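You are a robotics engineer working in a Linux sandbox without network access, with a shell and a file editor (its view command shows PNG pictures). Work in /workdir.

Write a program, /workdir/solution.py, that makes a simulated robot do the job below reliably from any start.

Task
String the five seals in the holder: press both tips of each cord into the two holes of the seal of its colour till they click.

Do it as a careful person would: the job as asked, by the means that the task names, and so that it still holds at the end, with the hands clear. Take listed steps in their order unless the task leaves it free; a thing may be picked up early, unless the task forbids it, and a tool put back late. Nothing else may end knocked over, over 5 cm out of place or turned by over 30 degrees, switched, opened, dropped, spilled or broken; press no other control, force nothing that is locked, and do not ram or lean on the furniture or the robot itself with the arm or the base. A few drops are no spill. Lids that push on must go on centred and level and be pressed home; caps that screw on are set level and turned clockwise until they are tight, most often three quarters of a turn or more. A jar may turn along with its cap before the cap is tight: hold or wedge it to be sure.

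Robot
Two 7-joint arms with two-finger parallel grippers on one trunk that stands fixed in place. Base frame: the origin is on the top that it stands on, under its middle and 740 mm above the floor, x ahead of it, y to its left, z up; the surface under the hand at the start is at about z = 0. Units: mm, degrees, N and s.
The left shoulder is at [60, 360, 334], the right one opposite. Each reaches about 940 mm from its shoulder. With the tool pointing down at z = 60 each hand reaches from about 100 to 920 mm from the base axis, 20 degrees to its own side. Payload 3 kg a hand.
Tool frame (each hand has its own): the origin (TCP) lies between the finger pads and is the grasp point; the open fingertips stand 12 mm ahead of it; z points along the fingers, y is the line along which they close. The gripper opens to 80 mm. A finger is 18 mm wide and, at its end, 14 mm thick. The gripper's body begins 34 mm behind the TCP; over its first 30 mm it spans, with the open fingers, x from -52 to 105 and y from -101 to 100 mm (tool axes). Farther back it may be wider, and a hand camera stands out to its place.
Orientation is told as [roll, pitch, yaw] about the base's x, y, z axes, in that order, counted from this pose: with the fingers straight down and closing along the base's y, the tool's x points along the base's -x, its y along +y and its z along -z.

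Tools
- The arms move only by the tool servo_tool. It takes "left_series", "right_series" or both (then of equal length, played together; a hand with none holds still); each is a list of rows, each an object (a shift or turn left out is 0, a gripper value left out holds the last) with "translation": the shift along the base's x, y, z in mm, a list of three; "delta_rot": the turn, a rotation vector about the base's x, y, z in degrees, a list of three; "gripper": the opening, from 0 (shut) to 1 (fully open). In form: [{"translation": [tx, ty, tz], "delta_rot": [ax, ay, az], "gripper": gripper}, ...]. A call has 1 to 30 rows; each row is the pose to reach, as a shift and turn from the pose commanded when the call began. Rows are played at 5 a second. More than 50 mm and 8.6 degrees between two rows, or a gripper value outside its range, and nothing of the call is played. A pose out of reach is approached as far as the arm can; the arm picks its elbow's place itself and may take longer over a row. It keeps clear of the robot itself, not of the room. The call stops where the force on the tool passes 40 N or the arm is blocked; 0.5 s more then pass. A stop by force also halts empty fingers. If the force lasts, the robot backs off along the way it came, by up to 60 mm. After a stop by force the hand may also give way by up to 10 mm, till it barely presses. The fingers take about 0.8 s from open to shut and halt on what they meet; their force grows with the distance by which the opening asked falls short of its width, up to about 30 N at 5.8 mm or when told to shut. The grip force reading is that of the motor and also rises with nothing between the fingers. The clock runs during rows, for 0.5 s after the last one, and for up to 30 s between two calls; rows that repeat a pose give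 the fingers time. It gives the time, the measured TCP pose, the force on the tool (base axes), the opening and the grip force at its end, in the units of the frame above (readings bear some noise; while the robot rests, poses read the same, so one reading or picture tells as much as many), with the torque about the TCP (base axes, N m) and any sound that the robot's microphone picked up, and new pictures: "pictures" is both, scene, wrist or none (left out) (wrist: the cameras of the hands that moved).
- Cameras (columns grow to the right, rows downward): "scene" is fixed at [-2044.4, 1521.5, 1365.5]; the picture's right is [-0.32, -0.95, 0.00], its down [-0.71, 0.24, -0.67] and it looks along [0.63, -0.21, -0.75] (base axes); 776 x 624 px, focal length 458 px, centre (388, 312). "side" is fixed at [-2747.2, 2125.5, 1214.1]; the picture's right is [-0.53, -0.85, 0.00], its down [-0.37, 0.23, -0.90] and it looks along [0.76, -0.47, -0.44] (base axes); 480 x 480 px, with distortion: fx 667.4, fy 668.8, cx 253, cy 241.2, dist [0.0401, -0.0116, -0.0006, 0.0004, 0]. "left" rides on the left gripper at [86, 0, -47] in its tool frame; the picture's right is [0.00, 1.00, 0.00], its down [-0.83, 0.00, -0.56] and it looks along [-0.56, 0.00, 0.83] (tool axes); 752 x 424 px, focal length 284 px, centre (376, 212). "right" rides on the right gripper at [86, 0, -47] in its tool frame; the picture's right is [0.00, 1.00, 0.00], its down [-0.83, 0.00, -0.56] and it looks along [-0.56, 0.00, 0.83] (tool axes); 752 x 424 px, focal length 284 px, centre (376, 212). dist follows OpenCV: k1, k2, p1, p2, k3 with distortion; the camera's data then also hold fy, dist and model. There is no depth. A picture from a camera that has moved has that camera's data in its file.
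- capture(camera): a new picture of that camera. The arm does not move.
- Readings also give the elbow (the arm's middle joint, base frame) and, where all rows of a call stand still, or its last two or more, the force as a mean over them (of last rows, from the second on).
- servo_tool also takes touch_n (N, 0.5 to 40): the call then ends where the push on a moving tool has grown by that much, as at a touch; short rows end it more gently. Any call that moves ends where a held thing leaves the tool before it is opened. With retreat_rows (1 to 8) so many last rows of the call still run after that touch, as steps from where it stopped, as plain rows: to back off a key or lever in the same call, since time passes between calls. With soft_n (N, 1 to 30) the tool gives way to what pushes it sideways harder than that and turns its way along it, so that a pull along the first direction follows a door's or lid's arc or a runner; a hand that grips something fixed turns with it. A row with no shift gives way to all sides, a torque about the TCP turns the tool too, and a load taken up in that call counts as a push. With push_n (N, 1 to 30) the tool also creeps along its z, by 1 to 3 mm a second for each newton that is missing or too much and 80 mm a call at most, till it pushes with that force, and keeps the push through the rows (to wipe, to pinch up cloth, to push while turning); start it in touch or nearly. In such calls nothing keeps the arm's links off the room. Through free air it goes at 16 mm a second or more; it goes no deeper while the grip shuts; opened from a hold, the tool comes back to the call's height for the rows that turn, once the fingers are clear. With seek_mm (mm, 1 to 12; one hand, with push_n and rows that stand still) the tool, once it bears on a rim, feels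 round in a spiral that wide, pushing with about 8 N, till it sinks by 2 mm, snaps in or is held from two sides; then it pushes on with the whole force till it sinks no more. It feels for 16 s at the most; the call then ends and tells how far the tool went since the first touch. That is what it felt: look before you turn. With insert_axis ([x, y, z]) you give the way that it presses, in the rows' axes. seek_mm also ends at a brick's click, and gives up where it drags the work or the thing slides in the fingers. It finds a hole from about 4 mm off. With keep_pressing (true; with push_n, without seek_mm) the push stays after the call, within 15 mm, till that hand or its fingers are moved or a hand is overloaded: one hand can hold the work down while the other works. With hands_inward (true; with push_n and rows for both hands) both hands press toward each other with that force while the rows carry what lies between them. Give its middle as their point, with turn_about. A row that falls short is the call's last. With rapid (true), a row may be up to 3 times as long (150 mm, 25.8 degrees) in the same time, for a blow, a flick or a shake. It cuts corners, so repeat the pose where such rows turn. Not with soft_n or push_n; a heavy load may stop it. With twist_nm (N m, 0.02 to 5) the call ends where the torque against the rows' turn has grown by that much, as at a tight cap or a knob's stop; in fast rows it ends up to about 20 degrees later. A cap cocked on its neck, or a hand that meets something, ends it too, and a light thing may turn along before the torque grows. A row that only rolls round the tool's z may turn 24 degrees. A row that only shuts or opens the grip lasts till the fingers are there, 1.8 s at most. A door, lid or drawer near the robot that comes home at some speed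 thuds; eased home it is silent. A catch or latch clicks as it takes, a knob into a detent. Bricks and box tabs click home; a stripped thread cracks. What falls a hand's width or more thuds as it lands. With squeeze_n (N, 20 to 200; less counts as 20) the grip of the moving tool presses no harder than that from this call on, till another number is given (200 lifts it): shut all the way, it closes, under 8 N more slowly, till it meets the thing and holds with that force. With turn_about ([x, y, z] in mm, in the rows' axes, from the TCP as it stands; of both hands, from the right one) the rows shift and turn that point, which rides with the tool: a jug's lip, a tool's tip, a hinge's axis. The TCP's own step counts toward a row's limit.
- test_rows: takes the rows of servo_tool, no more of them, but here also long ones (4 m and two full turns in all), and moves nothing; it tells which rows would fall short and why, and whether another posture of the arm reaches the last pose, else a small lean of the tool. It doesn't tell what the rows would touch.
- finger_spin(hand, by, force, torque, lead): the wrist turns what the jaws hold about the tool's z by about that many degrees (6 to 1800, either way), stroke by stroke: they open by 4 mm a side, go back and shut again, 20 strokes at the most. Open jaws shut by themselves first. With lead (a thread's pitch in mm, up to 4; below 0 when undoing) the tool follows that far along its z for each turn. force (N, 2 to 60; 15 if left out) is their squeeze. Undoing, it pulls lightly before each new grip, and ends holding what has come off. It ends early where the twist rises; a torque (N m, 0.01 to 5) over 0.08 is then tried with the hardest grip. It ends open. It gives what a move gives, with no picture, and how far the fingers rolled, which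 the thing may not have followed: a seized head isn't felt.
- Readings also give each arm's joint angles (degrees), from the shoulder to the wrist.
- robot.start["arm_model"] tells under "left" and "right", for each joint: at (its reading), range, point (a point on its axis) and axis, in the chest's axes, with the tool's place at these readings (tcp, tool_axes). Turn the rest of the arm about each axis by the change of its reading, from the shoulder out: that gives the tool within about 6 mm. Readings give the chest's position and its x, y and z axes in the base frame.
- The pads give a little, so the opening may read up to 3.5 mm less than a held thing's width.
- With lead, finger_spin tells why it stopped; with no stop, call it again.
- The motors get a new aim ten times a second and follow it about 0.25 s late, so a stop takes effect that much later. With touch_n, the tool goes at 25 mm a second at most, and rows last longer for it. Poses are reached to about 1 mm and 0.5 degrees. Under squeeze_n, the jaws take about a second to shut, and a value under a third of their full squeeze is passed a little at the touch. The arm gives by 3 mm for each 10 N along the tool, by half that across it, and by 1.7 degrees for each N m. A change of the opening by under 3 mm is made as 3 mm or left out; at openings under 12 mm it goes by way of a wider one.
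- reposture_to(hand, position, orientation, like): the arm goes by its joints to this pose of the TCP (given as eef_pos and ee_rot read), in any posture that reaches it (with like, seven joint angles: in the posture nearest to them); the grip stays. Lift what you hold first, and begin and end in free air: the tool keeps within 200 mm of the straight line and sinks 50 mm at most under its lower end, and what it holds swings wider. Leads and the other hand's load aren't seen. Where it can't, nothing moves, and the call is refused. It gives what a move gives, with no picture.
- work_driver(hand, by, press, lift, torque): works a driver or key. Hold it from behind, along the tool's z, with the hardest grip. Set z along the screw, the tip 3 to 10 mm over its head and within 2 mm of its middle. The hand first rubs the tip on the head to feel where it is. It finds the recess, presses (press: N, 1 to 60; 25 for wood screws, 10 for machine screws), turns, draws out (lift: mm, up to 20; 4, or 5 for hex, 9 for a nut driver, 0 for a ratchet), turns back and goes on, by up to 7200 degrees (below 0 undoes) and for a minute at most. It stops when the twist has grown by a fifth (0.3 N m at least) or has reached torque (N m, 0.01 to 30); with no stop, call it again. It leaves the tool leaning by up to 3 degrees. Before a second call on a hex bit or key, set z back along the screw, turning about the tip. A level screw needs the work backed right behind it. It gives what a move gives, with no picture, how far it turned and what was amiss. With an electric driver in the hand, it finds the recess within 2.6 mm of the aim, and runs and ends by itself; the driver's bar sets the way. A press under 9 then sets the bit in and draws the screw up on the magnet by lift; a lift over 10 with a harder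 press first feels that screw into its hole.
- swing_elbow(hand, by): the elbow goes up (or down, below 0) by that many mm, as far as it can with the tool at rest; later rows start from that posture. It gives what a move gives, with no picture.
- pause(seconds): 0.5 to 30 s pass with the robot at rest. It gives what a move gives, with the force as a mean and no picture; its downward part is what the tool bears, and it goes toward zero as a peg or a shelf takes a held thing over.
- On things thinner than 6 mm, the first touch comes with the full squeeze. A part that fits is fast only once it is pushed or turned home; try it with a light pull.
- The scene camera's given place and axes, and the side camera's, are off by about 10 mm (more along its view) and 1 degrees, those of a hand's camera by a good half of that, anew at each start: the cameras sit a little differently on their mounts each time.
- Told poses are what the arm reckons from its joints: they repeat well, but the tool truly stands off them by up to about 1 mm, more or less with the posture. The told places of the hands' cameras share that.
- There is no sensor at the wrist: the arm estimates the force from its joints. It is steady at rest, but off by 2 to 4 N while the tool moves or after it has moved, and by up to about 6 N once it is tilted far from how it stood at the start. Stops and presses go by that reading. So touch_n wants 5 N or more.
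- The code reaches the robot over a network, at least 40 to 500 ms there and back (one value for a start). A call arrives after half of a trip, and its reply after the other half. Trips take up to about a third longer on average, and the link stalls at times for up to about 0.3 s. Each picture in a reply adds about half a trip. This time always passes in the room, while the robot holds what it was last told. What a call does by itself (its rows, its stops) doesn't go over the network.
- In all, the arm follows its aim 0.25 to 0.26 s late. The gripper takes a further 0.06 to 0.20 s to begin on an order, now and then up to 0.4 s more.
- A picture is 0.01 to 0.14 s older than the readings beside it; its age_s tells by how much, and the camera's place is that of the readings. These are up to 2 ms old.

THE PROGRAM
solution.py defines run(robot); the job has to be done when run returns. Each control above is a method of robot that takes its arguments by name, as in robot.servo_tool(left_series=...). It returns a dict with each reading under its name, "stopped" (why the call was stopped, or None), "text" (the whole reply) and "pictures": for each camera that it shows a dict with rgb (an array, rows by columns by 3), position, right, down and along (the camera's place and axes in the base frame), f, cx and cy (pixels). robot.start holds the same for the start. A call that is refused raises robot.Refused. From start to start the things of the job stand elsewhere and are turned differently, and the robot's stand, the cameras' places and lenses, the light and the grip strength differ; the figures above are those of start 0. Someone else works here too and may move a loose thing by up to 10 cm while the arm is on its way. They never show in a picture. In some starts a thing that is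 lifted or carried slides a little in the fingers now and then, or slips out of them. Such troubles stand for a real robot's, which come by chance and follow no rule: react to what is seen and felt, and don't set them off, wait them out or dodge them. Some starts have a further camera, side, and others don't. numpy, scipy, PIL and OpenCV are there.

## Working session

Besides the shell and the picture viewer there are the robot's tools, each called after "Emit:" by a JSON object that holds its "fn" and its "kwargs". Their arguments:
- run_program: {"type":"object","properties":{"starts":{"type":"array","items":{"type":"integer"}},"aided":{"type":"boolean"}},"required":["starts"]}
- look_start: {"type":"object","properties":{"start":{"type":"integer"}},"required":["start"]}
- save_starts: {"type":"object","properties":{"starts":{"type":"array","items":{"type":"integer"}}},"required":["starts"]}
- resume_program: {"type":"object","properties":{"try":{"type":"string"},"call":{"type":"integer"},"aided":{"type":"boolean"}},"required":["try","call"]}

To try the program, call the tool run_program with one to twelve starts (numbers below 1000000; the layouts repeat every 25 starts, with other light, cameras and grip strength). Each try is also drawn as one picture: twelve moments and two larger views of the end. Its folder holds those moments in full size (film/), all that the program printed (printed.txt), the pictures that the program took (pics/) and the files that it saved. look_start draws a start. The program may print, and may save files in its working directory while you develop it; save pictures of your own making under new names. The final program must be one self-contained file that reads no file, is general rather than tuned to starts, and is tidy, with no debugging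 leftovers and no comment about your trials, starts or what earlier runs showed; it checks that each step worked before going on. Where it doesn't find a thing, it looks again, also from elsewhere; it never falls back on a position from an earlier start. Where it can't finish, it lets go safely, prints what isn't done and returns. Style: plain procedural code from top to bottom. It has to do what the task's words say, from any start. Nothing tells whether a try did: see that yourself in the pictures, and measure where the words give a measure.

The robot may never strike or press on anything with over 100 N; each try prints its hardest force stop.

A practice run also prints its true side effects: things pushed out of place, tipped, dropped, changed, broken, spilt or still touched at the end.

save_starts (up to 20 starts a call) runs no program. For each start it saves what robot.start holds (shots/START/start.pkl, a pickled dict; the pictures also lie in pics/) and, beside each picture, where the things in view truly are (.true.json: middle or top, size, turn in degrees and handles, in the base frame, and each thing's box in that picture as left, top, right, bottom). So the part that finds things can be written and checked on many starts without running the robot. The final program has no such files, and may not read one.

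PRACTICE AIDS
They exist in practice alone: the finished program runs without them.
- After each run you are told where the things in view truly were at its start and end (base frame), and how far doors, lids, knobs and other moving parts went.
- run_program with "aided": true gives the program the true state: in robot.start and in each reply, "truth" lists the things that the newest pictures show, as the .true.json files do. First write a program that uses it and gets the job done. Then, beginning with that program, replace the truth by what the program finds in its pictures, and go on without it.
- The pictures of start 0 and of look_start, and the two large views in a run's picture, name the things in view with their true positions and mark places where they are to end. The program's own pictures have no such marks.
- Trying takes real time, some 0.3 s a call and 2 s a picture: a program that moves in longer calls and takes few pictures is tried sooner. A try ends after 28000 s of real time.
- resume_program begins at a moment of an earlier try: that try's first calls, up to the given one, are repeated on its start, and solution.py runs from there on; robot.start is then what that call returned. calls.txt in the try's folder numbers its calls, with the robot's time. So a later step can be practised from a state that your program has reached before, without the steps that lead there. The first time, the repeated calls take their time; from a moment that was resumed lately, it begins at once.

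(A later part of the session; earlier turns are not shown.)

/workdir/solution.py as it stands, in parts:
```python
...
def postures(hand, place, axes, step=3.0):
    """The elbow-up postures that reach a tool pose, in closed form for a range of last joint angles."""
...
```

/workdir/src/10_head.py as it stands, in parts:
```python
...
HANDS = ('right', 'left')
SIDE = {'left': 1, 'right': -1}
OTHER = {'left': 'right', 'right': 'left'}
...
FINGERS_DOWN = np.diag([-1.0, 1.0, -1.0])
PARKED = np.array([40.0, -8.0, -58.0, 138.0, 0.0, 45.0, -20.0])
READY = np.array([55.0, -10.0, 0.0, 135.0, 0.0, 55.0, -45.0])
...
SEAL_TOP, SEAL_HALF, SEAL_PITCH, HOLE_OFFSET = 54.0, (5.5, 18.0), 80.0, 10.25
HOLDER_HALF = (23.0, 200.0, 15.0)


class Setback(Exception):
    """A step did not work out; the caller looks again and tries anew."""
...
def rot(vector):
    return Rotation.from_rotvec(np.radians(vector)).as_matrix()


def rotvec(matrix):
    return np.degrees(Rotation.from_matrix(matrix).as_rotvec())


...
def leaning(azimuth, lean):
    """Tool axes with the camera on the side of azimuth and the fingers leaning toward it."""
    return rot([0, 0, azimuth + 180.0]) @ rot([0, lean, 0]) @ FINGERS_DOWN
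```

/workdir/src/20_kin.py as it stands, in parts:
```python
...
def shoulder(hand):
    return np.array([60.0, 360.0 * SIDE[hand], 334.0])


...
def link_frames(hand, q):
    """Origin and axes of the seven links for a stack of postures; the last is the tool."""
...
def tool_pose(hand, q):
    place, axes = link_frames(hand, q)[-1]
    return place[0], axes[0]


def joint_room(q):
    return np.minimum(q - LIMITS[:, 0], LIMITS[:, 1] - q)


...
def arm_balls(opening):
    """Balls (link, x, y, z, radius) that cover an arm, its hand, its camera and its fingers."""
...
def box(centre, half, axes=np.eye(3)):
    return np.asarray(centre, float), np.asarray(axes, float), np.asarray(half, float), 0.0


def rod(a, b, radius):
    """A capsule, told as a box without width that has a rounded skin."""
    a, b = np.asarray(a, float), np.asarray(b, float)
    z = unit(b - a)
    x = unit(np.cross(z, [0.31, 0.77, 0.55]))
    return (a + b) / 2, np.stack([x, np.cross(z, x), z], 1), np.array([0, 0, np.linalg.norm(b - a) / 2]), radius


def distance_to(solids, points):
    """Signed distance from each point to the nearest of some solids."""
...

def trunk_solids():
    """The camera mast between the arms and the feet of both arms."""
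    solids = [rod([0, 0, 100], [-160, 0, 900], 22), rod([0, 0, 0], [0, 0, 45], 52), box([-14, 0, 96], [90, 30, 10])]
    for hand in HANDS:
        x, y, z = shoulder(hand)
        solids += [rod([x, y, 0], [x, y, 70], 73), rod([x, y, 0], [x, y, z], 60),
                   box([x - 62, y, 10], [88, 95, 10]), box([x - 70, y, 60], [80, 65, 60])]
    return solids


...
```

View /tmp/m.png

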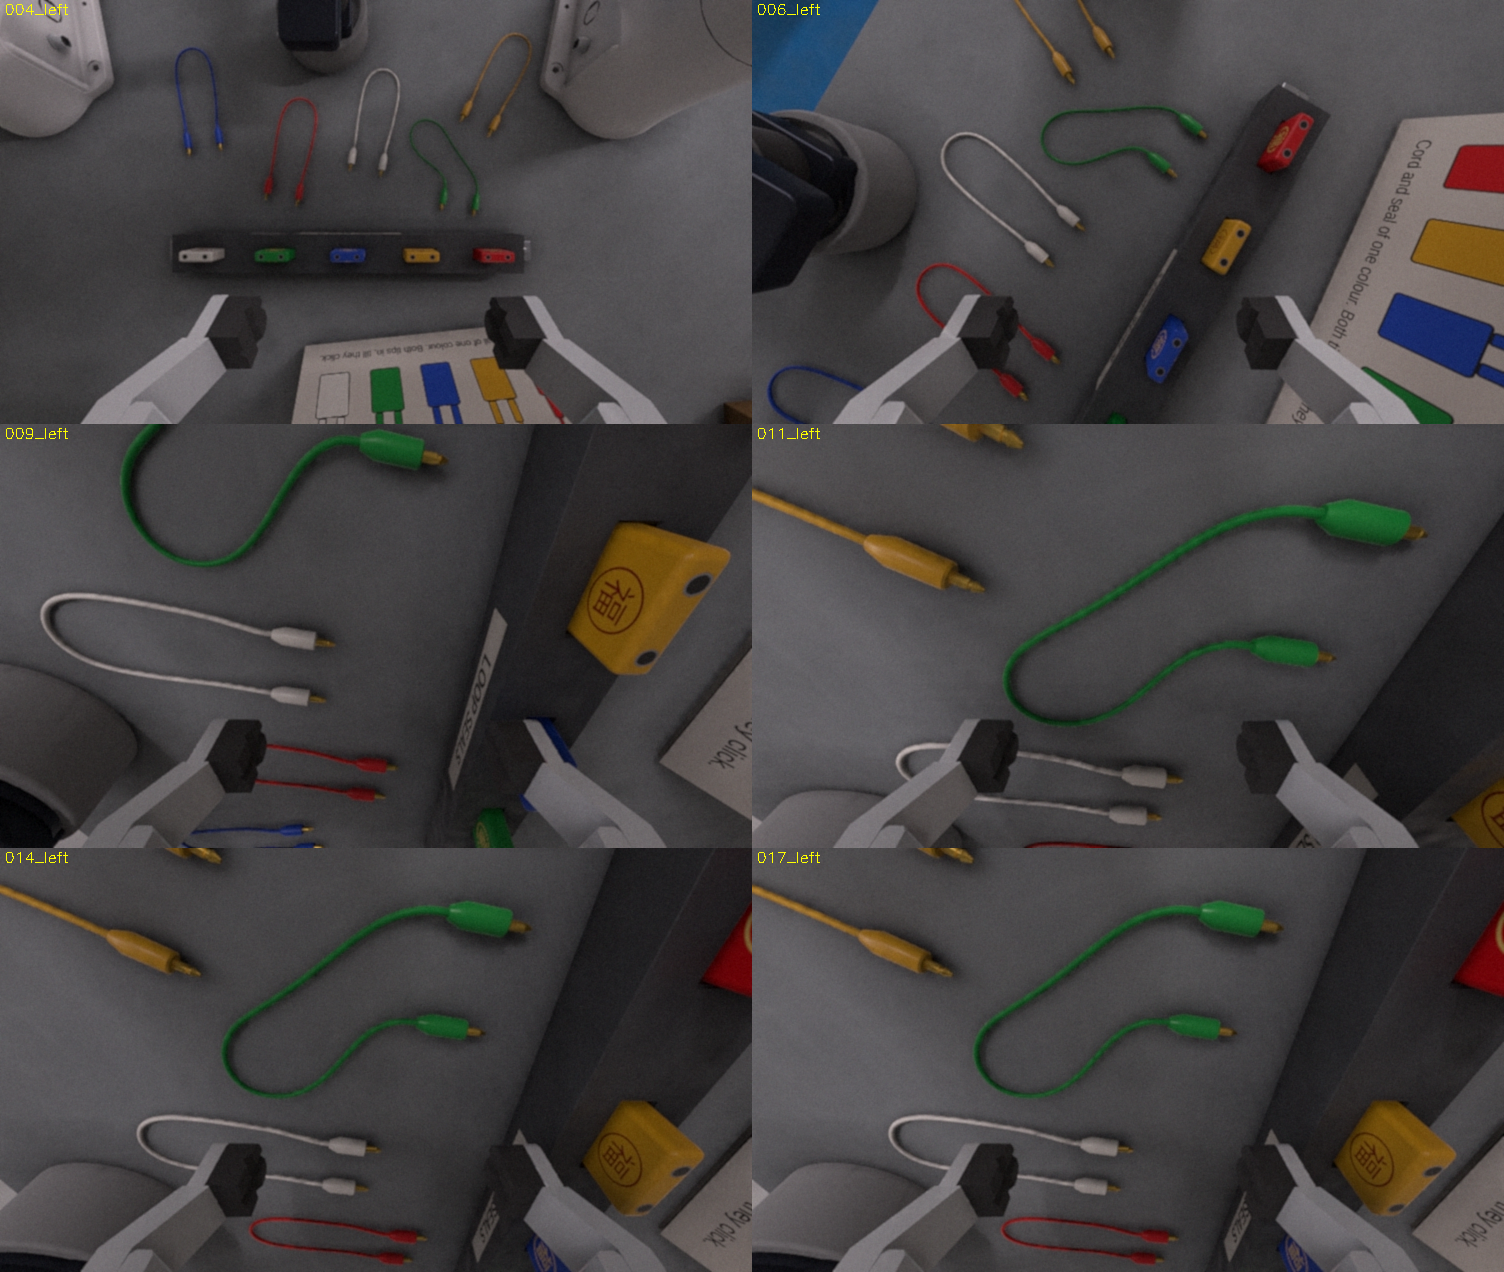

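```bash
cd /workdir && cat > /tmp/g.py <<'E'
import cv2,numpy as np,json
def crop(f,x0,y0,x1,y1,s=4,g=0.5):
    im=cv2.imread(f)[y0:y1,x0:x1]; im=(255*(im/255.)**g).astype(np.uint8)
    im=cv2.resize(im,None,fx=s,fy=s,interpolation=cv2.INTER_CUBIC)
    c=json.load(open(f[:-4]+'.json'))
    def pr(p):
        d=np.array(p,float)-c['position']; z=d@c['along']
        return int((c['cx']+c['f']*(d@c['right'])/z-x0)*s),int((c['cy']+c['f']*(d@c['down'])/z-y0)*s)
    print(c['position'])
    for z,col in((87,(0,255,0)),(105,(0,0,255))):
        P=[pr((x,y,z)) for x,y in((-30,-28),(75,-28),(75,28),(-30,28))]
        cv2.polylines(im,[np.array(P)],True,col,1)
    P=[pr((50*np.cos(a),50*np.sin(a),0)) for a in np.linspace(0,6.3,40)]; cv2.polylines(im,[np.array(P)],True,(255,255,0),1)
    return im
a=crop('runs/004_start3/pics/004_left.png',240,0,400,100,4)
b=crop('runs/004_start3/pics/006_left.png',0,80,200,320,3)
H=max(a.shape[0],b.shape[0])
cv2.imwrite('/tmp/m.png',np.hstack([cv2.copyMakeBorder(i,0,H-i.shape[0],0,0,0) for i in (a,b)]))
E
python3 /tmp/g.py
```

```text
[220.4, 59.4, 350.1]
[201.6, 99.0, 230.0]
```

View /tmp/m.png

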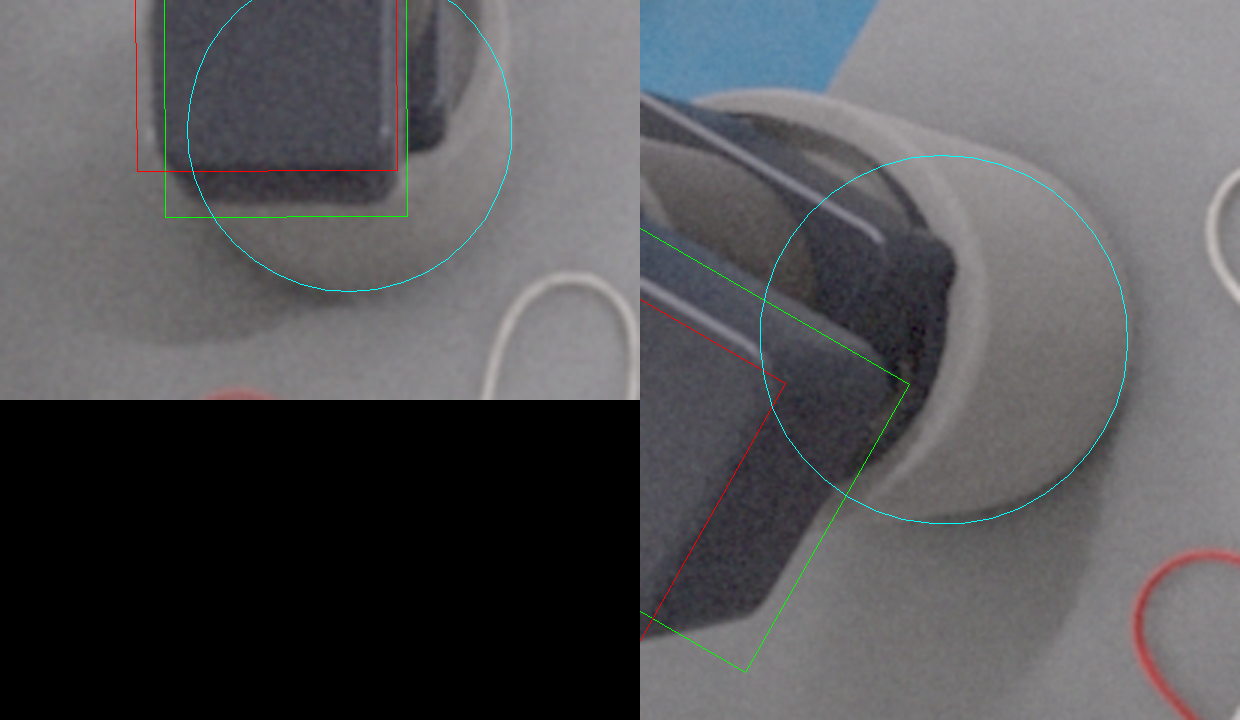

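```bash
cd /workdir && python3 - <<'E'
s=open('src/20_kin.py').read()
i=s.index('def trunk_solids')
s=s[:i]+'''def base_solids(hand):
    x, y, z = shoulder(hand)
    return [rod([x, y, 0], [x, y, 70], 102), rod([x, y, 0], [x, y, z], 62), box([x - 70, y, 60], [85, 98, 60])]


def mast_solids():
    return [rod([0, 0, 100], [-160, 0, 900], 30), rod([0, 0, -10], [0, 0, 20], 54), box([-14, 0, 96], [86, 25, 6])]


def bench_solids():
    """The bench top, the walls, and the room left for the stores at the back of the bench."""
    return [box([300, 0, -100], [2000, 2000, 100]), box([740, 0, 500], [100, 2000, 1000]),
            box([300, -880, 500], [2000, 100, 1000]),
            box([545, 600, 0], [105, 230, 110]), box([545, -600, 0], [100, 240, 175])]


def idle_arm_solids(hand, q):
    frames = [(place[0], axes[0]) for place, axes in link_frames(hand, q)]
    parts = [(0, (0, -80, 0), (0, 80, 0), 60), (0, (0, 0, -120), (0, -70, -20), 60), (1, (0, 60, 30), (0, 0, 230), 66),
             (2, (0, -60, 0), (0, 60, 0), 66), (3, (0, 0, 0), (-82, 0, 90), 70), (4, (0, 0, -260), (0, 70, 0), 74),
             (5, (0, 0, 0), (-88, 0, -20), 68), (6, (0, 0, -220), (0, 0, -40), 60), (6, (0, -70, -80), (0, 70, -80), 62),
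             (6, (0, 0, -80), (91, 0, -59), 30)]
    return [rod(frames[k][0] + frames[k][1] @ a, frames[k][0] + frames[k][1] @ b, r) for k, a, b, r in parts]


def surroundings(job, hand, other_posture=PARKED):
    """All that one arm has to keep clear of, apart from itself."""
    other = OTHER[hand]
    return (bench_solids() + mast_solids() + base_solids(other) + idle_arm_solids(other, other_posture)
            + [solid for solids in job.things.values() for solid in solids])


def clearances(hand, q, solids, opening):
    """For a stack of postures, how far each ball of the arm is from the solids and from the arm's own links."""
    balls = arm_balls(opening)
    frames = link_frames(hand, q)
    link, radius = balls[:, 0].astype(int), balls[:, 4]
    centres = np.concatenate([frames[k][0][:, None] + balls[link == k, 1:4] @ frames[k][1].transpose(0, 2, 1)
                              for k in range(1, 7)], 1)
    gap = distance_to(solids, centres)
    gap[:, link >= 4] = np.minimum(gap[:, link >= 4], distance_to(base_solids(hand), centres[:, link >= 4]))
    own = [(0, link >= 4, SHOULDER_SOLIDS), (4, link == 6, FOREARM_SOLIDS)]
    for k, chosen, parts in own:
        local = (centres[:, chosen] - frames[k][0][:, None]) @ frames[k][1]
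        gap[:, chosen] = np.minimum(gap[:, chosen], distance_to(parts, local))
    return gap - radius


SHOULDER_SOLIDS = [rod((0, -80, 0), (0, 80, 0), 60), rod((0, 0, -120), (0, -70, -20), 60)]
FOREARM_SOLIDS = [rod((0, 0, 0), (0, 80, 0), 48), rod((0, 85, 0), (0, 70, -200), 36)]


'''
open('src/20_kin.py','w').write(s)
E
cat > src/30_motion.py <<'E'
# ---------------------------------------------------------------- planning a way

def shortfalls(way, q, slack):
    """By how much each posture of a stack misses each demand of a way; slack widens the demands."""
    gap = clearances(way.hand, q, way.solids, way.opening)
    place = link_frames(way.hand, q)[-1][0]
    return np.hstack([way.gap + slack * way.more_gap - gap,
                      3 * (way.room + 3 * slack - joint_room(q)),
                      way.fence(place) - way.outside + 6 * slack])


def is_clear(way, a, b):
    q = np.linspace(a, b, int(np.abs(b - a).max() / 1.5) + 2)
    return shortfalls(way, q, 0).max() <= 0


def relaxed(way, q):
    """Bends a chain of postures away from whatever is too near, and keeps it short."""
    n = len(q) - 2
    chain = np.kron(2 * np.eye(n) - np.eye(n, k=1) - np.eye(n, k=-1), np.eye(7))
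    nudges = np.vstack([np.zeros(7), 0.3 * np.eye(7)])
    for _ in range(40):
        miss = shortfalls(way, (q[1:-1, None] + nudges).reshape(-1, 7), 1).reshape(n, 8, -1)
        slope = (miss[:, 1:] - miss[:, :1]) / 0.3 * (miss[:, :1] > 0)
        stiffness = chain + 0.3 * np.eye(7 * n)
        for i in range(n):
            stiffness[7 * i:7 * i + 7, 7 * i:7 * i + 7] += 0.5 * slope[i] @ slope[i].T
        pull = 2 * q[1:-1] - q[:-2] - q[2:] + 0.5 * np.einsum('njk,nk->nj', slope, miss[:, 0])
        step = -np.linalg.solve(stiffness, pull.ravel()).reshape(n, 7)
        q[1:-1] += step * min(0.7, 8 / (np.abs(step).max() + 1e-9))
        if np.abs(step).max() < 0.4:
            break
    return q


def is_one_move(way, a, b):
    """Whether the arm may go from a to b by its joints in one call."""
    place = link_frames(way.hand, np.linspace(a, b, 12))[-1][0]
    bulge = np.linalg.norm(place - np.linspace(place[0], place[-1], 12), axis=1).max()
    dip = min(place[0, 2], place[-1, 2]) - place[:, 2].min()
    return np.abs(b - a).max() <= way.stride and bulge < 110 and dip < 30 and is_clear(way, a, b)


def fewest_moves(way, q):
    stops, i = [], 0
    while i < len(q) - 1:
        i = next((j for j in range(len(q) - 1, i, -1) if is_one_move(way, q[i], q[j])), None)
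        if i is None:
            return None
        stops.append(q[i])
    return stops


def plan_way(hand, start, goal, solids, opening, fence=None, stride=120.0):
    """The postures to stop at from start to goal, or None.  fence(places) tells how far places are out of bounds."""
    ends = np.array([start, goal])
    fence = fence or (lambda place: 75.0 - place[:, 2:])
    gap = clearances(hand, ends, solids, opening).min(0)
    way = SimpleNamespace(hand=hand, solids=solids, opening=opening, fence=fence, stride=stride,
                          gap=np.minimum(gap - 2, 14.0), more_gap=np.clip(gap - 10, 5, 14),
                          room=np.minimum(joint_room(ends).min(0) - 0.1, 3.0),
                          outside=np.maximum(fence(link_frames(hand, ends)[-1][0]).max(0) + 4, 0))
    dice = np.random.default_rng(0)
    middle = ends.mean(0)
    for attempt in range(8):
        via = middle if attempt < 2 else np.append(READY[:6], middle[6]) + (attempt > 2) * dice.normal(0, 22, 7)
        legs = [np.linspace(a, b, int(np.abs(b - a).max() / 11) + 3) for a, b in ((start, via), (via, goal))]
        q = np.vstack([legs[0], legs[1][1:]])
        if attempt > 0 or shortfalls(way, q[2:-2], 1).max(initial=0) > 6:
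            q = relaxed(way, q)
        stops = fewest_moves(way, q)
        if stops:
            return stops
    return None


# ---------------------------------------------------------------- moving

def note(job, reply):
    job.now.update(reply)
    return reply


def joints(job, hand):
    return np.array(job.now[hand + '_joint angles'], float)


def pose(job, hand):
    turn = Rotation.from_euler('xyz', job.now[hand + '_ee_rot'], degrees=True).as_matrix()
    return np.array(job.now[hand + '_eef_pos'], float), turn @ FINGERS_DOWN


def play(job, hand, rows, **options):
    return note(job, job.robot.servo_tool(**{hand + '_series': rows}, **options))


def straight_rows(job, hand, place, axes, stride):
    here, facing = pose(job, hand)
    shift, turn = place - here, np.zeros(3) if axes is None else rotvec(axes @ facing.T)
    n = int(np.clip(np.ceil(max(np.linalg.norm(shift) / stride, np.linalg.norm(turn) / 6)), 1, 30))
    return [{'translation': (shift * k / n).tolist(), 'delta_rot': (turn * k / n).tolist()} for k in range(1, n + 1)]


def glide(job, hand, place, axes=None, stride=15.0, **options):
    """Moves the tool in a straight line, by stride mm a row."""
    return play(job, hand, straight_rows(job, hand, place, axes, stride), **options)


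def set_fingers(job, hand, opening):
    return play(job, hand, [{'gripper': opening / 80}])


def swing_to(job, hand, q):
    place, axes = tool_pose(hand, q)
    angles = Rotation.from_matrix(axes @ FINGERS_DOWN).as_euler('xyz', degrees=True)
    try:
        reply = note(job, job.robot.reposture_to(hand=hand, position=place.tolist(), orientation=angles.tolist(),
                                                 like=q.tolist()))
    except job.robot.Refused:
        raise Setback('the arm found no way to its next posture') from None
    if reply['stopped']:
        raise Setback('the arm was stopped on its way')


def travel(job, hand, goal, fence=None, stride=120.0):
    """Takes an arm to a posture through free air, and plans anew where it strays from the way."""
    solids = surroundings(job, hand, joints(job, OTHER[hand]))
    for _ in range(3):
        stops = plan_way(hand, joints(job, hand), goal, solids, job.now[hand + '_opening'], fence, stride)
        if stops is None:
            break
        for q in stops:
            swing_to(job, hand, q)
            if np.abs(joints(job, hand) - q).max() > 10:
                break
        else:
            return
    raise Setback('there is no clear way to the next posture')


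E
cat > /tmp/t1.py <<'E'
import glob,pickle,time
for f in sorted(glob.glob('src/[123]*.py')): exec(open(f).read())
np.set_printoptions(precision=1,suppress=True,linewidth=200)
S=pickle.load(open('dev/starts.pkl','rb'))
job=SimpleNamespace(things={'unseen':[box([470,35,0],[175,370,185]),box([271,0,0],[30,290,58])]})
for s in range(25):
    d=S[s]; ql,qr=np.array(d['left_joint angles']),np.array(d['right_joint angles'])
    t=time.time()
    sol=surroundings(job,'left',qr)
    a=plan_way('left',ql,PARKED,sol,80); g=clearances('left',ql,sol,80).min()
    sol=surroundings(job,'right')
    b=plan_way('right',qr,READY,sol,80); g2=clearances('right',qr,sol,80).min()
    print(s,a and len(a),b and len(b),round(g),round(g2),round(time.time()-t,2))
for h in HANDS: print(clearances(h,np.array([PARKED,READY]),surroundings(job,h),80).min(1))
E
python3 /tmp/t1.py
```

```text
0 1 1 35 31 0.01
1 3 1 19 37 0.04
2 3 1 19 26 0.03
3 1 1 15 28 0.01
4 1 1 28 37 0.02
5 1 1 37 38 0.01
6 2 1 26 22 0.02
7 3 1 20 37 0.03
8 1 1 37 36 0.01
9 1 1 37 38 0.01
10 1 1 37 -2 0.01
11 1 1 37 38 0.01
12 1 1 37 12 0.01
13 1 1 10 39 0.01
14 1 1 20 37 0.02
15 1 1 37 40 0.01
16 2 2 22 25 0.03
17 1 1 35 39 0.01
18 1 1 37 31 0.01
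19 1 1 37 33 0.01
20 1 1 37 38 0.01
21 1 1 37 28 0.01
22 1 1 37 32 0.01
23 1 1 38 40 0.01
24 1 1 2 39 0.01
[29.7 17.8]
[37.7 41.4]
```

```bash
cd /workdir && cat >> src/30_motion.py <<'E'
def best_posture(hand, place, axes, solids, opening, near, least_gap=15.0):
    """A posture for a tool pose that has room to move and lies near another one, or None."""
    q = postures(hand, place, axes)
    if not len(q):
        return None
    gap = clearances(hand, q, solids, opening).min(1)
    merit = np.minimum(gap, 30) + np.minimum(joint_room(q).min(1), 15) - 0.15 * np.linalg.norm(q - near, axis=1)
    best = np.argmax(merit - 1000 * (gap < least_gap))
    return q[best] if gap[best] >= least_gap else None


def view_pose(target, azimuth, lean, distance):
    """The tool pose whose camera sees a target in the middle of the part of its picture that the fingers leave."""
    axes = leaning(azimuth, lean)
    return np.asarray(target, float) - axes @ (CAMERA_PLACE + distance * CAMERA_GAZE), axes


E
python3 - <<'E'
s=open('/workdir/src/10_head.py').read()
s=s.replace("PARKED = ","CAMERA_PLACE, CAMERA_GAZE = np.array([86.0, 0.0, -47.0]), np.array([-0.45, 0.0, 0.89])\nPARKED = ")
open('/workdir/src/10_head.py','w').write(s)
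E
cat > dev/data.py <<'E'
def run(robot):
    import pickle
    np.set_printoptions(precision=1,suppress=True,linewidth=200)
    job=SimpleNamespace(robot=robot,now=dict(robot.start),things={'unseen':[box([470,35,0],[175,370,185]),box([271,0,0],[30,290,58])]})
    rng=np.random.default_rng(int(abs(robot.start['left_eef_pos'][0])*10))
    hand=HANDS[rng.integers(2)]
    travel(job,OTHER[hand],PARKED)
    shots=[]
    def look(name,t,az,lean,d,shift=0):
        p,R=view_pose(t,az,lean,d); p=p+R[:,1]*shift
        q=best_posture(hand,p,R,surroundings(job,hand),job.now[hand+'_opening'],joints(job,hand),20)
        if q is None: print('no',name); return
        try: travel(job,hand,q)
        except Setback as e: print(name,e,joints(job,hand),q); return
        if np.abs(joints(job,hand)-q).max()>4: print(name,'dq',joints(job,hand)-q)
        r=robot.capture(camera=hand)
        pic={k:v for k,v in r['pictures'][hand].items()}
        shots.append(dict(name=name,hand=hand,pic=pic,truth=r.get('truth'),now={k:v for k,v in job.now.items() if k not in('pictures','truth','text','arm_model')}))
        return r
    m=-SIDE[hand]
    r=look('v0',(175,0,0),180,34,350)
    T=r['truth']; yc=[t['centre'][1] for t in T if t['name']=='blue seal'][0]
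    set_fingers(job,hand,20)
    look('v1',(190,yc,0),180,34,250)
    look('v2',(240,yc,30),110*m,20,220)
    look('v3',(240,yc,30),-110*m,50,220)
    look('v4',(240,yc,30),-20*m,25,220)
    tips=[t for t in T if t['name'].endswith('tip') and t['centre'][0]<250]
    for i in rng.permutation(len(tips))[:2]:
        c=np.array(tips[i]['centre'],float); c[1]=np.clip(c[1],-150,150); c[0]=np.clip(c[0],125,200)
        az=rng.uniform(150,210)
        if look('c%d'%i,c,az,40,175): look('d%d'%i,c,az,40,175,-60*np.sign(c[1]))
    pickle.dump(shots,open('shots.pkl','wb'))
    print(hand,len(shots),job.now['time_s'])
E
cat > dev/fake.py <<'E'
import pickle
class Fake:
    class Refused(Exception): pass
    def __init__(s,n):
        d=pickle.load(open('/workdir/dev/starts.pkl','rb'))[n]
        s.q={h:np.array(d[h+'_joint angles']) for h in HANDS}; s.o={h:80 for h in HANDS}; s.t=0; s.T=d['things']; s.start=s.read()
    def read(s):
        r={'stopped':None,'time_s':s.t}
        for h in HANDS:
            p,R=tool_pose(h,s.q[h]); r.update({h+'_joint angles':s.q[h].copy(),h+'_eef_pos':p,h+'_ee_rot':Rotation.from_matrix(R@FINGERS_DOWN).as_euler('xyz',degrees=True),h+'_opening':s.o[h]})
        return r
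    def reposture_to(s,hand,position,orientation,like):
        s.t+=1.3+0.022*np.abs(s.q[hand]-like).max(); s.q[hand]=np.array(like); return s.read()
    def servo_tool(s,**k):
        for h in HANDS:
            for row in k.get(h+'_series',[]):
                if 'gripper' in row: s.o[h]=row['gripper']*80
        return s.read()
    def capture(s,camera):
        yc=[t['centre'][1]-o for n,o in(('blue seal',0),('red seal',160),('white seal',-160),('green seal',-80),('gold seal',80),('green cord cone',-500),('box of seals',570)) for t in [s.T.get(n)] if t][0]
        return {'pictures':{camera:{}},'truth':[{'name':'blue seal','centre':[271,yc,31]}]+[{'name':'x tip','centre':[np.random.uniform(90,230),np.random.uniform(-230,230),4]} for _ in range(4)]}
E
cat src/[123]*.py dev/data.py > solution.py && cd /tmp && python3 -c "
exec(open('/workdir/solution.py').read()); exec(open('/workdir/dev/fake.py').read())
for n in range(25): run(Fake(n))
"
```

```text
no v1
no v2
no v3
no c3
no c2
right 2 9.444130698931781
no v1
no v2
no v3
no c1
no c0
left 2 7.458891325260447
no v1
no v2
no v3
no c2
no c0
left 2 8.169491325260449
no v1
no v2
no v3
no c0
no c1
left 2 10.74473763992738
no v1
no v2
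no v3
no c0
no c2
left 2 7.907689431757227
no v1
no v2
no v3
no c0
no c2
right 2 9.305530698931781
no v1
no v2
no v3
no c0
no c1
right 2 11.510100403412377
no v1
no v2
no v3
no c2
no c1
left 2 7.542491325260448Traceback (most recent call last):
  File "<string>", line 3, in <module>
    for n in range(25): run(Fake(n))
                        ~~~^^^^^^^^^
  File "<string>", line 417, in run
  File "<string>", line 412, in look
  File "<string>", line 20, in capture
IndexError: list index out of range
```

```bash
cd /workdir && cat > /tmp/g.py <<'E'
import cv2,numpy as np,json,pickle
S=pickle.load(open('dev/starts.pkl','rb'))
def draw(f,s):
    im=cv2.imread(f); im=(255*(im/255.)**0.7).astype(np.uint8)
    c=json.load(open(f[:-4]+'.json')); t=S[s]['things']['seal chart']
    a=np.radians(t['yaw']); u=np.array([np.cos(a),np.sin(a),0]); v=np.array([-np.sin(a),np.cos(a),0]); o=np.array(t['centre'])*[1,1,0]
    def pr(p):
        d=np.array(p,float)-c['position']; z=d@c['along']
        return int(round(c['cx']+c['f']*(d@c['right'])/z)),int(round(c['cy']+c['f']*(d@c['down'])/z))
    P=[pr(o+x*u+y*v+[0,0,z]) for x,y,z in((-150,-71.5,2),(150,-71.5,2),(150,30,179),(-150,30,179))]
    cv2.polylines(im,[np.array(P)],True,(0,0,255),1)
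    P=[pr(o+x*u+y*v+[0,0,z]) for x,y,z in((-150,-71.5,0),(150,-71.5,0),(150,71.5,0),(-150,71.5,0))]
    cv2.polylines(im,[np.array(P)],True,(0,255,0),1)
    return im
ims=[draw(f,s) for f,s in(('runs/004_start3/pics/004_left.png',3),('runs/005_start3/pics/004_right.png',3),('shots/15/pics/000_right.png',15),('shots/4/pics/000_left.png',4),('shots/5/pics/000_left.png',5),('shots/14/pics/000_right.png',14))]
cv2.imwrite('/tmp/m.png',np.vstack([np.hstack(ims[i:i+2]) for i in (0,2,4)]))
E
python3 /tmp/g.py
```

```text
(no output)
```

View /tmp/m.png

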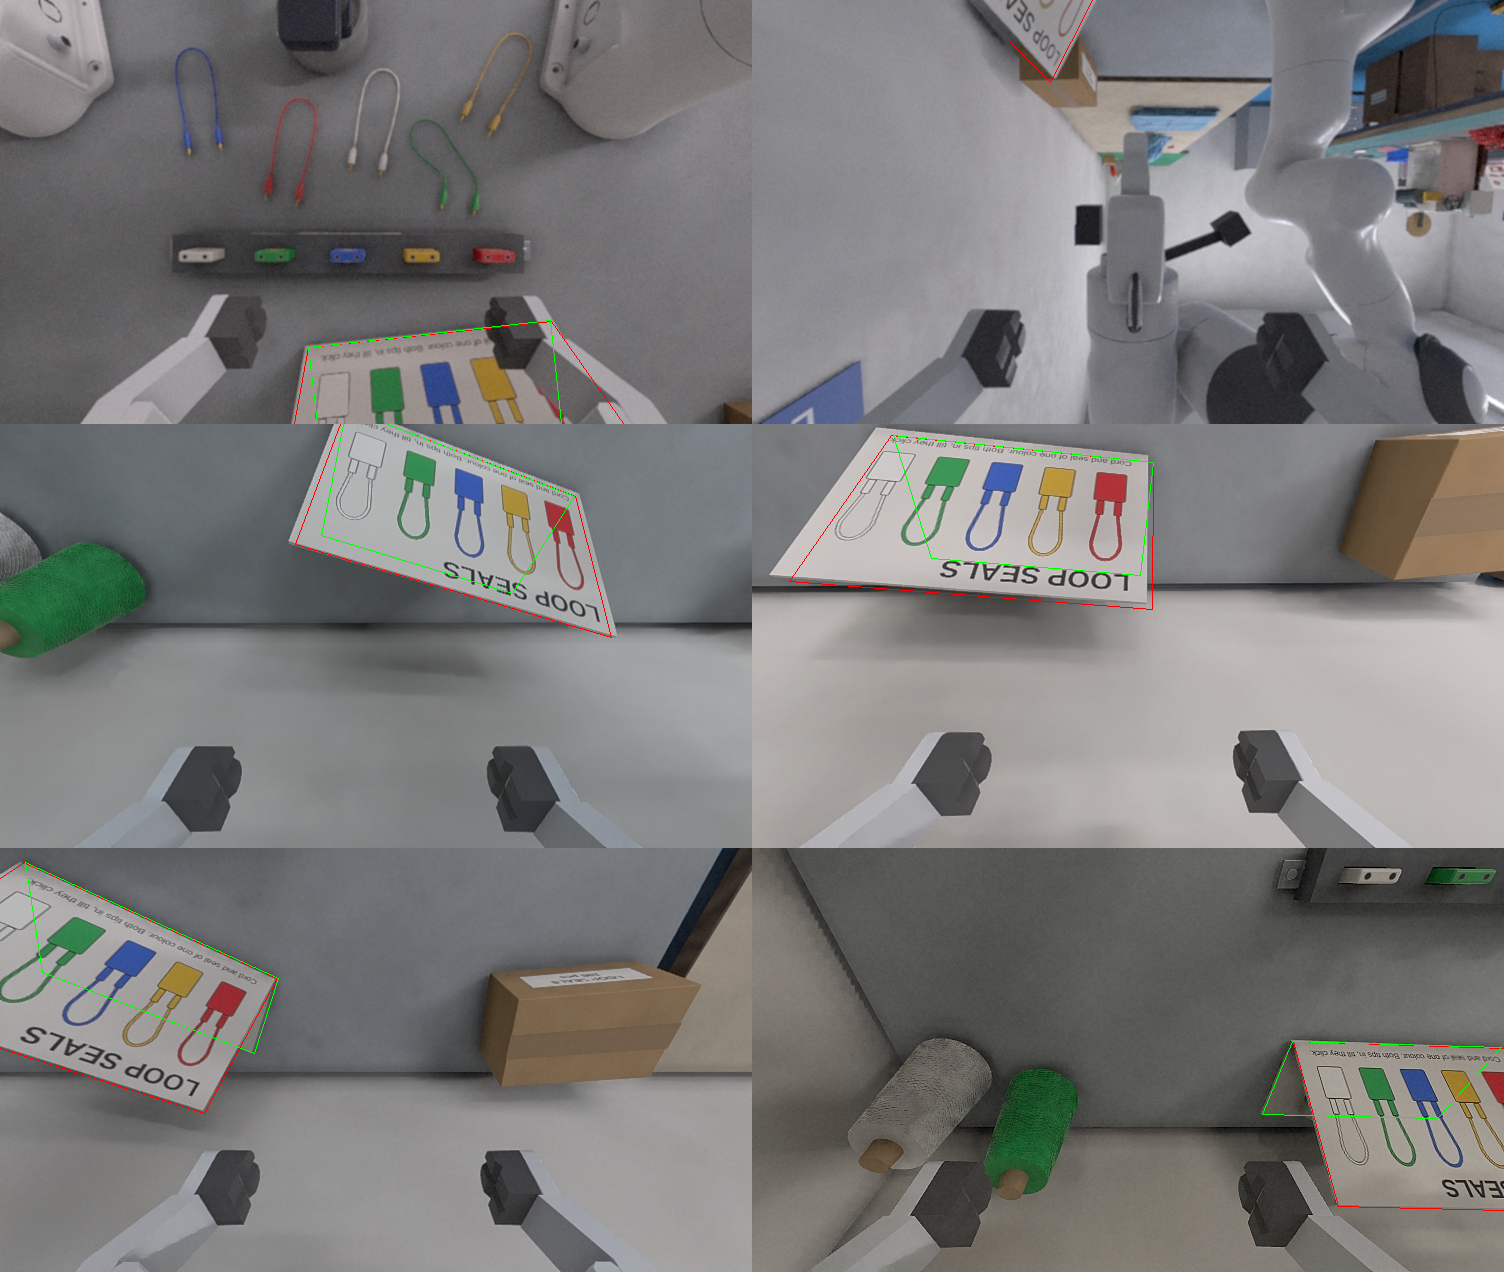

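```bash
cd /workdir && python3 - <<'E'
s=open('src/20_kin.py').read()
s=s.replace('''def idle_arm_solids''','''def chart_solids(foot, azimuth, half_width):
    """A board that leans back from the middle of its lower edge, and the stand behind it."""
    flat = rot([0, 0, azimuth])
    board = flat @ rot([0, CHART_LEAN, 0])
    return [box(foot + board @ [8, 0, CHART_HEIGHT / 2], [10, half_width, CHART_HEIGHT / 2 + 2], board),
            box(foot + flat @ [125, 0, 90], [25, half_width, 90], flat)]


def idle_arm_solids''')
open('src/20_kin.py','w').write(s)
s=open('src/10_head.py').read()
s=s.replace("HOLDER_HALF = (23.0, 200.0, 15.0)\n","HOLDER_HALF = (23.0, 200.0, 15.0)\nCHART_WIDTH, CHART_HEIGHT, CHART_LEAN = 300.0, 205.0, 30.0\n")
open('src/10_head.py','w').write(s)
E
cat > /tmp/t2.py <<'E'
import glob,pickle,time
for f in sorted(glob.glob('src/[123]*.py')): exec(open(f).read())
np.set_printoptions(precision=0,suppress=True,linewidth=200)
job=SimpleNamespace(things={'unseen':chart_solids(np.array([310,35,0]),0,380)+[box([540,35,0],[100,380,182]),box([271,0,0],[25,290,56])]})
sol=surroundings(job,'right')
for t,d in (((200,0,0),300),((200,0,0),240),((240,0,30),200),((160,-140,0),170),((160,0,0),170),((160,140,0),170)):
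    print(t,d,'   az=',*['%4d'%a for a in range(-180,180,30)])
    for lean in (0,20,34,50,65):
        row=[]
        for az in range(-180,180,30):
            p,R=view_pose(t,az,lean,d); q=postures('right',p,R)
            if not len(q): row.append('   x'); continue
            g=clearances('right',q,sol,20).min(1); row.append('%4d'%np.minimum(g,joint_room(q).min(1)*3).max())
        print('   lean %2d            '%lean,*row)
E
python3 /tmp/t2.py
```

```text
(200, 0, 0) 300    az= -180 -150 -120  -90  -60  -30    0   30   60   90  120  150
   lean  0               35   37   43   38   35   20   34   37   37   37   37   32
   lean 20               43   43   37   36   31   25   16   16   17   25   36   43
   lean 34               43   43   42   38   37  -38  -36   23   30   36   26   43
   lean 50               -9    6   37   21  -74  -21  -63  -21    x    x   25    6
   lean 65              -39  -42  -15  -39  -64   -4  -38    x    x    x  -15  -42
(200, 0, 0) 240    az= -180 -150 -120  -90  -60  -30    0   30   60   90  120  150
   lean  0               38   40   43   38   36   22   32   37   37   37   37   32
   lean 20               43   43   43   38   36   22   17   26   43   36   38   43
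   lean 34               42   43   41   38   36   14  -40   18   27   28   26   43
   lean 50              -22   -9   19   38  -46  -27  -75  -26    x  -20   20   -9
   lean 65              -77  -69  -22   -2  -48  -29  -41  -29    x    x  -22  -69
(240, 0, 30) 200    az= -180 -150 -120  -90  -60  -30    0   30   60   90  120  150
   lean  0               43   43   43   38   36   21   35   37   37   37   37   40
   lean 20               43   43   41   38   36   28   16   33   43   36   42   43
   lean 34                7   18   23   38   36   33    1   38   30   37   23   18
   lean 50              -33  -30  -10   37   -6  -21  -71    8    x   21  -10  -30
   lean 65              -78  -64  -35    4  -43  -13  -77  -13    x    x  -35  -64
(160, -140, 0) 170    az= -180 -150 -120  -90  -60  -30    0   30   60   90  120  150
   lean  0               29   29   28   29   30   31   31   32   32   32   30   24
   lean 20               26   34   40   37   23    x   28  -30    x    x   21   21
   lean 34               19   19   33    8    1  -34    3    x    x    x    9   19
   lean 50              -32   -8   -6  -17  -30  -44    3    x    x    x   -7   -8
   lean 65              -89  -72  -28  -18  -36  -48   -6    x    x    x  -20  -72
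(160, 0, 0) 170    az= -180 -150 -120  -90  -60  -30    0   30   60   90  120  150
   lean  0               35   43   41   32   34   28   15   25   34   32   37   32
   lean 20               43   42   43   34   13   19   -3   19   13   34   36   42
   lean 34               19   19   33   39    5  -28  -75  -20    5   20   33   19
   lean 50              -32   -8   -6   15   -1  -41  -57  -41    x   15   -6   -8
   lean 65              -89  -72  -28  -22  -29  -37  -58  -37    x  -22  -28  -73
(160, 140, 0) 170    az= -180 -150 -120  -90  -60  -30    0   30   60   90  120  150
   lean  0               36   43   43   39   36   26   15   25   35   37   37   32
   lean 20               43   42   32   25  -10   -5   15   12   37   43   37   42
   lean 34               19   19    9   -9  -78  -30  -27  -36    1    8   33   19
   lean 50              -32   -8   -7  -64  -85  -38  -10  -43  -12  -17   -6   -8
   lean 65              -89  -72    x    x    x  -66   -6  -48  -26  -18  -28  -73
```

```bash
cd /workdir && python3 - <<'E'
s=open('dev/data.py').read()
s=s.replace("[box([470,35,0],[175,370,185]),box([271,0,0],[30,290,58])]","chart_solids(np.array([310,35,0]),0,380)+[box([540,35,0],[100,380,182]),box([271,0,0],[25,290,56])]")
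s=s.replace("""    r=look('v0',(175,0,0),180,34,350)
""","""    set_fingers(job,hand,20)
    r=look('v0',(230,0,0),180,34,350)
""").replace("""    set_fingers(job,hand,20)
    look('v1',(190,yc,0),180,34,250)
    look('v2',(240,yc,30),110*m,20,220)
    look('v3',(240,yc,30),-110*m,50,220)
    look('v4',(240,yc,30),-20*m,25,220)
""","""    look('v2',(240,yc,30),100*m,20,210)
    look('v1',(190,yc*0.3,0),180,34,250)
    look('v4',(330,yc,30),-170*m,0,220)
    look('v3',(240,yc,30),-90*m,42,210)
""").replace("az,40,175","az,28,165").replace("np.clip(c[1],-150,150)","np.clip(c[1],-130,130)")
open('dev/data.py','w').write(s)
s=open('dev/fake.py').read()
s=s.replace("for t in [s.T.get(n)] if t][0]","for t in [s.T.get(n)] if t]+[30]; yc=yc[0]")
open('dev/fake.py','w').write(s)
E
python3 -c "
import numpy as np
g=np.array([-0.45,0,0.89]); print(212+284*(g@[-0.827,0,-0.5623])/(g@[-0.5623,0,0.827]))
g=np.array([-0.64,0,0.77]); print(212+284*(g@[-0.827,0,-0.5623])/(g@[-0.5623,0,0.827]))"
cat src/[123]*.py dev/data.py > solution.py && cd /tmp && python3 -c "
exec(open('/workdir/solution.py').read()); exec(open('/workdir/dev/fake.py').read())
for n in range(25): run(Fake(n))
" | tr '\n' ';'
```

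```text
175.16081551768588
239.44336194216294
right 9 22.75314914505053;no c0;left 7 32.48471586748714;no d0;left 8 30.556947469380194;left 9 29.252297761170098;no c2;left 7 26.372021969418046;no c2;right 7 18.101107514442923;right 9 23.197183214185998;no d2;no c1;left 6 24.744662954699525;no c2;right 7 18.289515979834313;no c0;left 7 24.32881857928293;no c1;left 7 25.66604556010848;no c0;right 7 18.04910746918319;left 9 29.509829820182716;no c1;no c0;left 5 20.33986086843014;no c2;right 7 25.156663566684102;left 9 27.999781741924526;no c0;no c3;right 5 22.482718188231253;no c0;right 7 18.265387987039094;no c1;left 7 25.923576850218595;no c0;left 7 25.818356975552536;left 9 39.934098984257325;no c2;right 7 17.910029358405534;right 9 21.26587053283911;left 9 34.86010667537888;no c1;right 7 18.142611046301653;
```

```bash
cd /workdir && sed -i 's/az,28,165/az,24,175/g' dev/data.py && cat src/[123]*.py dev/data.py > solution.py
```

```text
(no output)
```

Emit:
{"fn": "run_program", "kwargs": {"starts": [100,101,102,103], "aided": true}}

```text
start 100: the program crashed; ended at 7 s after 4 calls; force stops 0; side effects: none; picture: runs/010_start100/film.png
truly, at the start (base frame, mm): seal chart middle [434.0, -86.0, 89.0], turned -72.0 degrees; white seal middle [271.0, -130.0, 31.0], turned -90.0 degrees; green seal middle [271.0, -50.0, 31.0], turned -90.0 degrees; box of seals middle [516.0, 600.0, 50.0], turned -85.0 degrees; green cord cone middle [556.0, -470.0, 84.0], turned -90.0 degrees; blue seal middle [271.0, 30.0, 31.0], turned -90.0 degrees
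truly, at the end (base frame, mm): red cord middle [119.0, -59.0, 2.0]; red cord tip middle [189.0, -42.0, 4.0], turned -92.0 degrees; red cord tip middle [187.0, -81.0, 4.0], turned -92.0 degrees; gold cord middle [60.0, 148.0, 2.0]; gold cord tip middle [129.0, 165.0, 4.0], turned -92.0 degrees; gold cord tip middle [128.0, 126.0, 4.0], turned -92.0 degrees; blue cord middle [66.0, -152.0, 2.0]; blue cord tip middle [123.0, -110.0, 4.0], turned -70.0 degrees; blue cord tip middle [137.0, -146.0, 4.0], turned -70.0 degrees; green cord middle [134.0, 118.0, 2.0]; green cord tip middle [206.0, 138.0, 4.0], turned -104.0 degrees; green cord tip middle [196.0, 101.0, 4.0], turned -106.0 degrees; white cord middle [138.0, 62.0, 2.0]; white cord tip middle [209.0, 67.0, 4.0], turned -102.0 degrees; white cord tip middle [201.0, 29.0, 4.0], turned -102.0 degrees; green cord cone middle [556.0, -470.0, 84.0], turned -90.0 degrees
v0 dq [ 4.9 -0.  -4.8 -0.2  0.   0.1  0.2]
Traceback (most recent call last):
  File "solution.py", line 428, in run
    T=r['truth']; yc=[t['centre'][1] for t in T if t['name']=='blue seal'][0]
                     ~~~~~~~~~~~~~~~~~~~~~~~~~~~~~~~~~~~~~~~~~~~~~~~~~~~~~^^^
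IndexError: list index out of range

start 101: the program crashed; ended at 6 s after 4 calls; force stops 0; side effects: none; picture: runs/010_start101/film.png
truly, at the start (base frame, mm): seal chart middle [487.0, 49.0, 89.0], turned -66.0 degrees; green cord cone middle [556.0, -570.0, 84.0], turned -90.0 degrees; white cord cone middle [506.0, -690.0, 84.0], turned -90.0 degrees; blue seal middle [271.0, -70.0, 31.0], turned -90.0 degrees; gold seal middle [271.0, 10.0, 31.0], turned -90.0 degrees; green seal middle [271.0, -150.0, 31.0], turned -90.0 degrees; red seal middle [271.0, 90.0, 31.0], turned -90.0 degrees; white seal middle [271.0, -230.0, 31.0], turned -90.0 degrees
truly, at the end (base frame, mm): red cord middle [79.0, -140.0, 2.0]; red cord tip middle [150.0, -130.0, 4.0], turned -98.0 degrees; red cord tip middle [145.0, -168.0, 4.0], turned -98.0 degrees; gold cord middle [100.0, 150.0, 2.0]; gold cord tip middle [171.0, 154.0, 4.0], turned -102.0 degrees; gold cord tip middle [163.0, 117.0, 4.0], turned -102.0 degrees; blue cord middle [148.0, -228.0, 2.0]; blue cord tip middle [216.0, -207.0, 4.0], turned -88.0 degrees; blue cord tip middle [217.0, -245.0, 4.0], turned -88.0 degrees; green cord middle [102.0, -5.0, 2.0]; green cord tip middle [160.0, 37.0, 4.0], turned -70.0 degrees; green cord tip middle [173.0, 0.0, 4.0], turned -70.0 degrees; white cord middle [87.0, -72.0, 2.0]; white cord tip middle [156.0, -55.0, 4.0], turned -92.0 degrees; white cord tip middle [155.0, -94.0, 4.0], turned -92.0 degrees; green cord cone middle [556.0, -570.0, 84.0], turned -90.0 degrees
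Traceback (most recent call last):
  File "solution.py", line 428, in run
    T=r['truth']; yc=[t['centre'][1] for t in T if t['name']=='blue seal'][0]
                     ~~~~~~~~~~~~~~~~~~~~~~~~~~~~~~~~~~~~~~~~~~~~~~~~~~~~~^^^
IndexError: list index out of range

start 102: the program crashed; ended at 6 s after 4 calls; force stops 0; side effects: none; picture: runs/010_start102/film.png
truly, at the start (base frame, mm): green cord cone middle [556.0, -570.0, 84.0], turned -90.0 degrees; seal chart middle [453.0, 5.0, 89.0], turned -67.0 degrees; white cord cone middle [506.0, -690.0, 84.0], turned -90.0 degrees; gold seal middle [271.0, 10.0, 31.0], turned -90.0 degrees; red seal middle [271.0, 90.0, 31.0], turned -90.0 degrees; blue seal middle [271.0, -70.0, 31.0], turned -90.0 degrees; green seal middle [271.0, -150.0, 31.0], turned -90.0 degrees
truly, at the end (base frame, mm): red cord middle [145.0, -138.0, 4.0]; red cord tip middle [215.0, -130.0, 4.0], turned -103.0 degrees; red cord tip middle [206.0, -168.0, 4.0], turned -103.0 degrees; gold cord middle [118.0, 134.0, 2.0]; gold cord tip middle [187.0, 116.0, 4.0], turned -121.0 degrees; gold cord tip middle [167.0, 82.0, 4.0], turned -121.0 degrees; blue cord middle [85.0, -132.0, 2.0]; blue cord tip middle [153.0, -110.0, 4.0], turned -89.0 degrees; blue cord tip middle [154.0, -152.0, 4.0], turned -89.0 degrees; green cord middle [116.0, -18.0, 2.0]; green cord tip middle [176.0, 21.0, 4.0], turned -73.0 degrees; green cord tip middle [188.0, -16.0, 4.0], turned -73.0 degrees; white cord middle [150.0, -72.0, 2.0]; white cord tip middle [218.0, -52.0, 4.0], turned -90.0 degrees; white cord tip middle [218.0, -91.0, 4.0], turned -90.0 degrees; green cord cone middle [556.0, -570.0, 84.0], turned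 -90.0 degrees
Traceback (most recent call last):
  File "solution.py", line 428, in run
    T=r['truth']; yc=[t['centre'][1] for t in T if t['name']=='blue seal'][0]
                     ~~~~~~~~~~~~~~~~~~~~~~~~~~~~~~~~~~~~~~~~~~~~~~~~~~~~~^^^
IndexError: list index out of range

start 103: the program crashed; ended at 7 s after 5 calls; force stops 0; side effects: none; picture: runs/010_start103/film.png
truly, at the start (base frame, mm): red cord middle [132.0, -40.0, 2.0]; gold cord middle [47.0, 220.0, 2.0]; blue cord middle [70.0, -163.0, 2.0]; green cord middle [151.0, 143.0, 2.0]; white cord middle [95.0, 63.0, 2.0]; seal chart middle [443.0, 132.0, 89.0], turned -84.0 degrees; red seal middle [271.0, 190.0, 31.0], turned -90.0 degrees; green seal middle [271.0, -50.0, 31.0], turned -90.0 degrees; white seal middle [271.0, -130.0, 31.0], turned -90.0 degrees; gold seal middle [271.0, 110.0, 31.0], turned -90.0 degrees; blue seal middle [271.0, 30.0, 31.0], turned -90.0 degrees; box of seals middle [516.0, 600.0, 50.0], turned -85.0 degrees
truly, at the end (base frame, mm): red cord middle [132.0, -40.0, 2.0]; red cord tip middle [203.0, -34.0, 4.0], turned -101.0 degrees; red cord tip middle [195.0, -72.0, 4.0], turned -101.0 degrees; gold cord middle [47.0, 220.0, 2.0]; gold cord tip middle [117.0, 206.0, 4.0], turned -117.0 degrees; gold cord tip middle [99.0, 171.0, 4.0], turned -117.0 degrees; blue cord middle [70.0, -163.0, 2.0]; blue cord tip middle [134.0, -133.0, 4.0], turned -81.0 degrees; blue cord tip middle [141.0, -171.0, 4.0], turned -81.0 degrees; green cord middle [151.0, 143.0, 2.0]; green cord tip middle [215.0, 183.0, 4.0], turned -100.0 degrees; green cord tip middle [208.0, 144.0, 4.0], turned -100.0 degrees; white cord middle [95.0,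 63.0, 2.0]; white cord tip middle [166.0, 69.0, 4.0], turned -101.0 degrees; white cord tip middle [158.0, 31.0, 4.0], turned -101.0 degrees; green cord cone middle [556.0, -470.0, 84.0], turned -90.0 degrees
v0 dq [ 5.8 -0.2 -5.7  0.1  0.4  0.  -0.3]
Traceback (most recent call last):
  File "solution.py", line 428, in run
    T=r['truth']; yc=[t['centre'][1] for t in T if t['name']=='blue seal'][0]
                     ~~~~~~~~~~~~~~~~~~~~~~~~~~~~~~~~~~~~~~~~~~~~~~~~~~~~~^^^
IndexError: list index out of range
```

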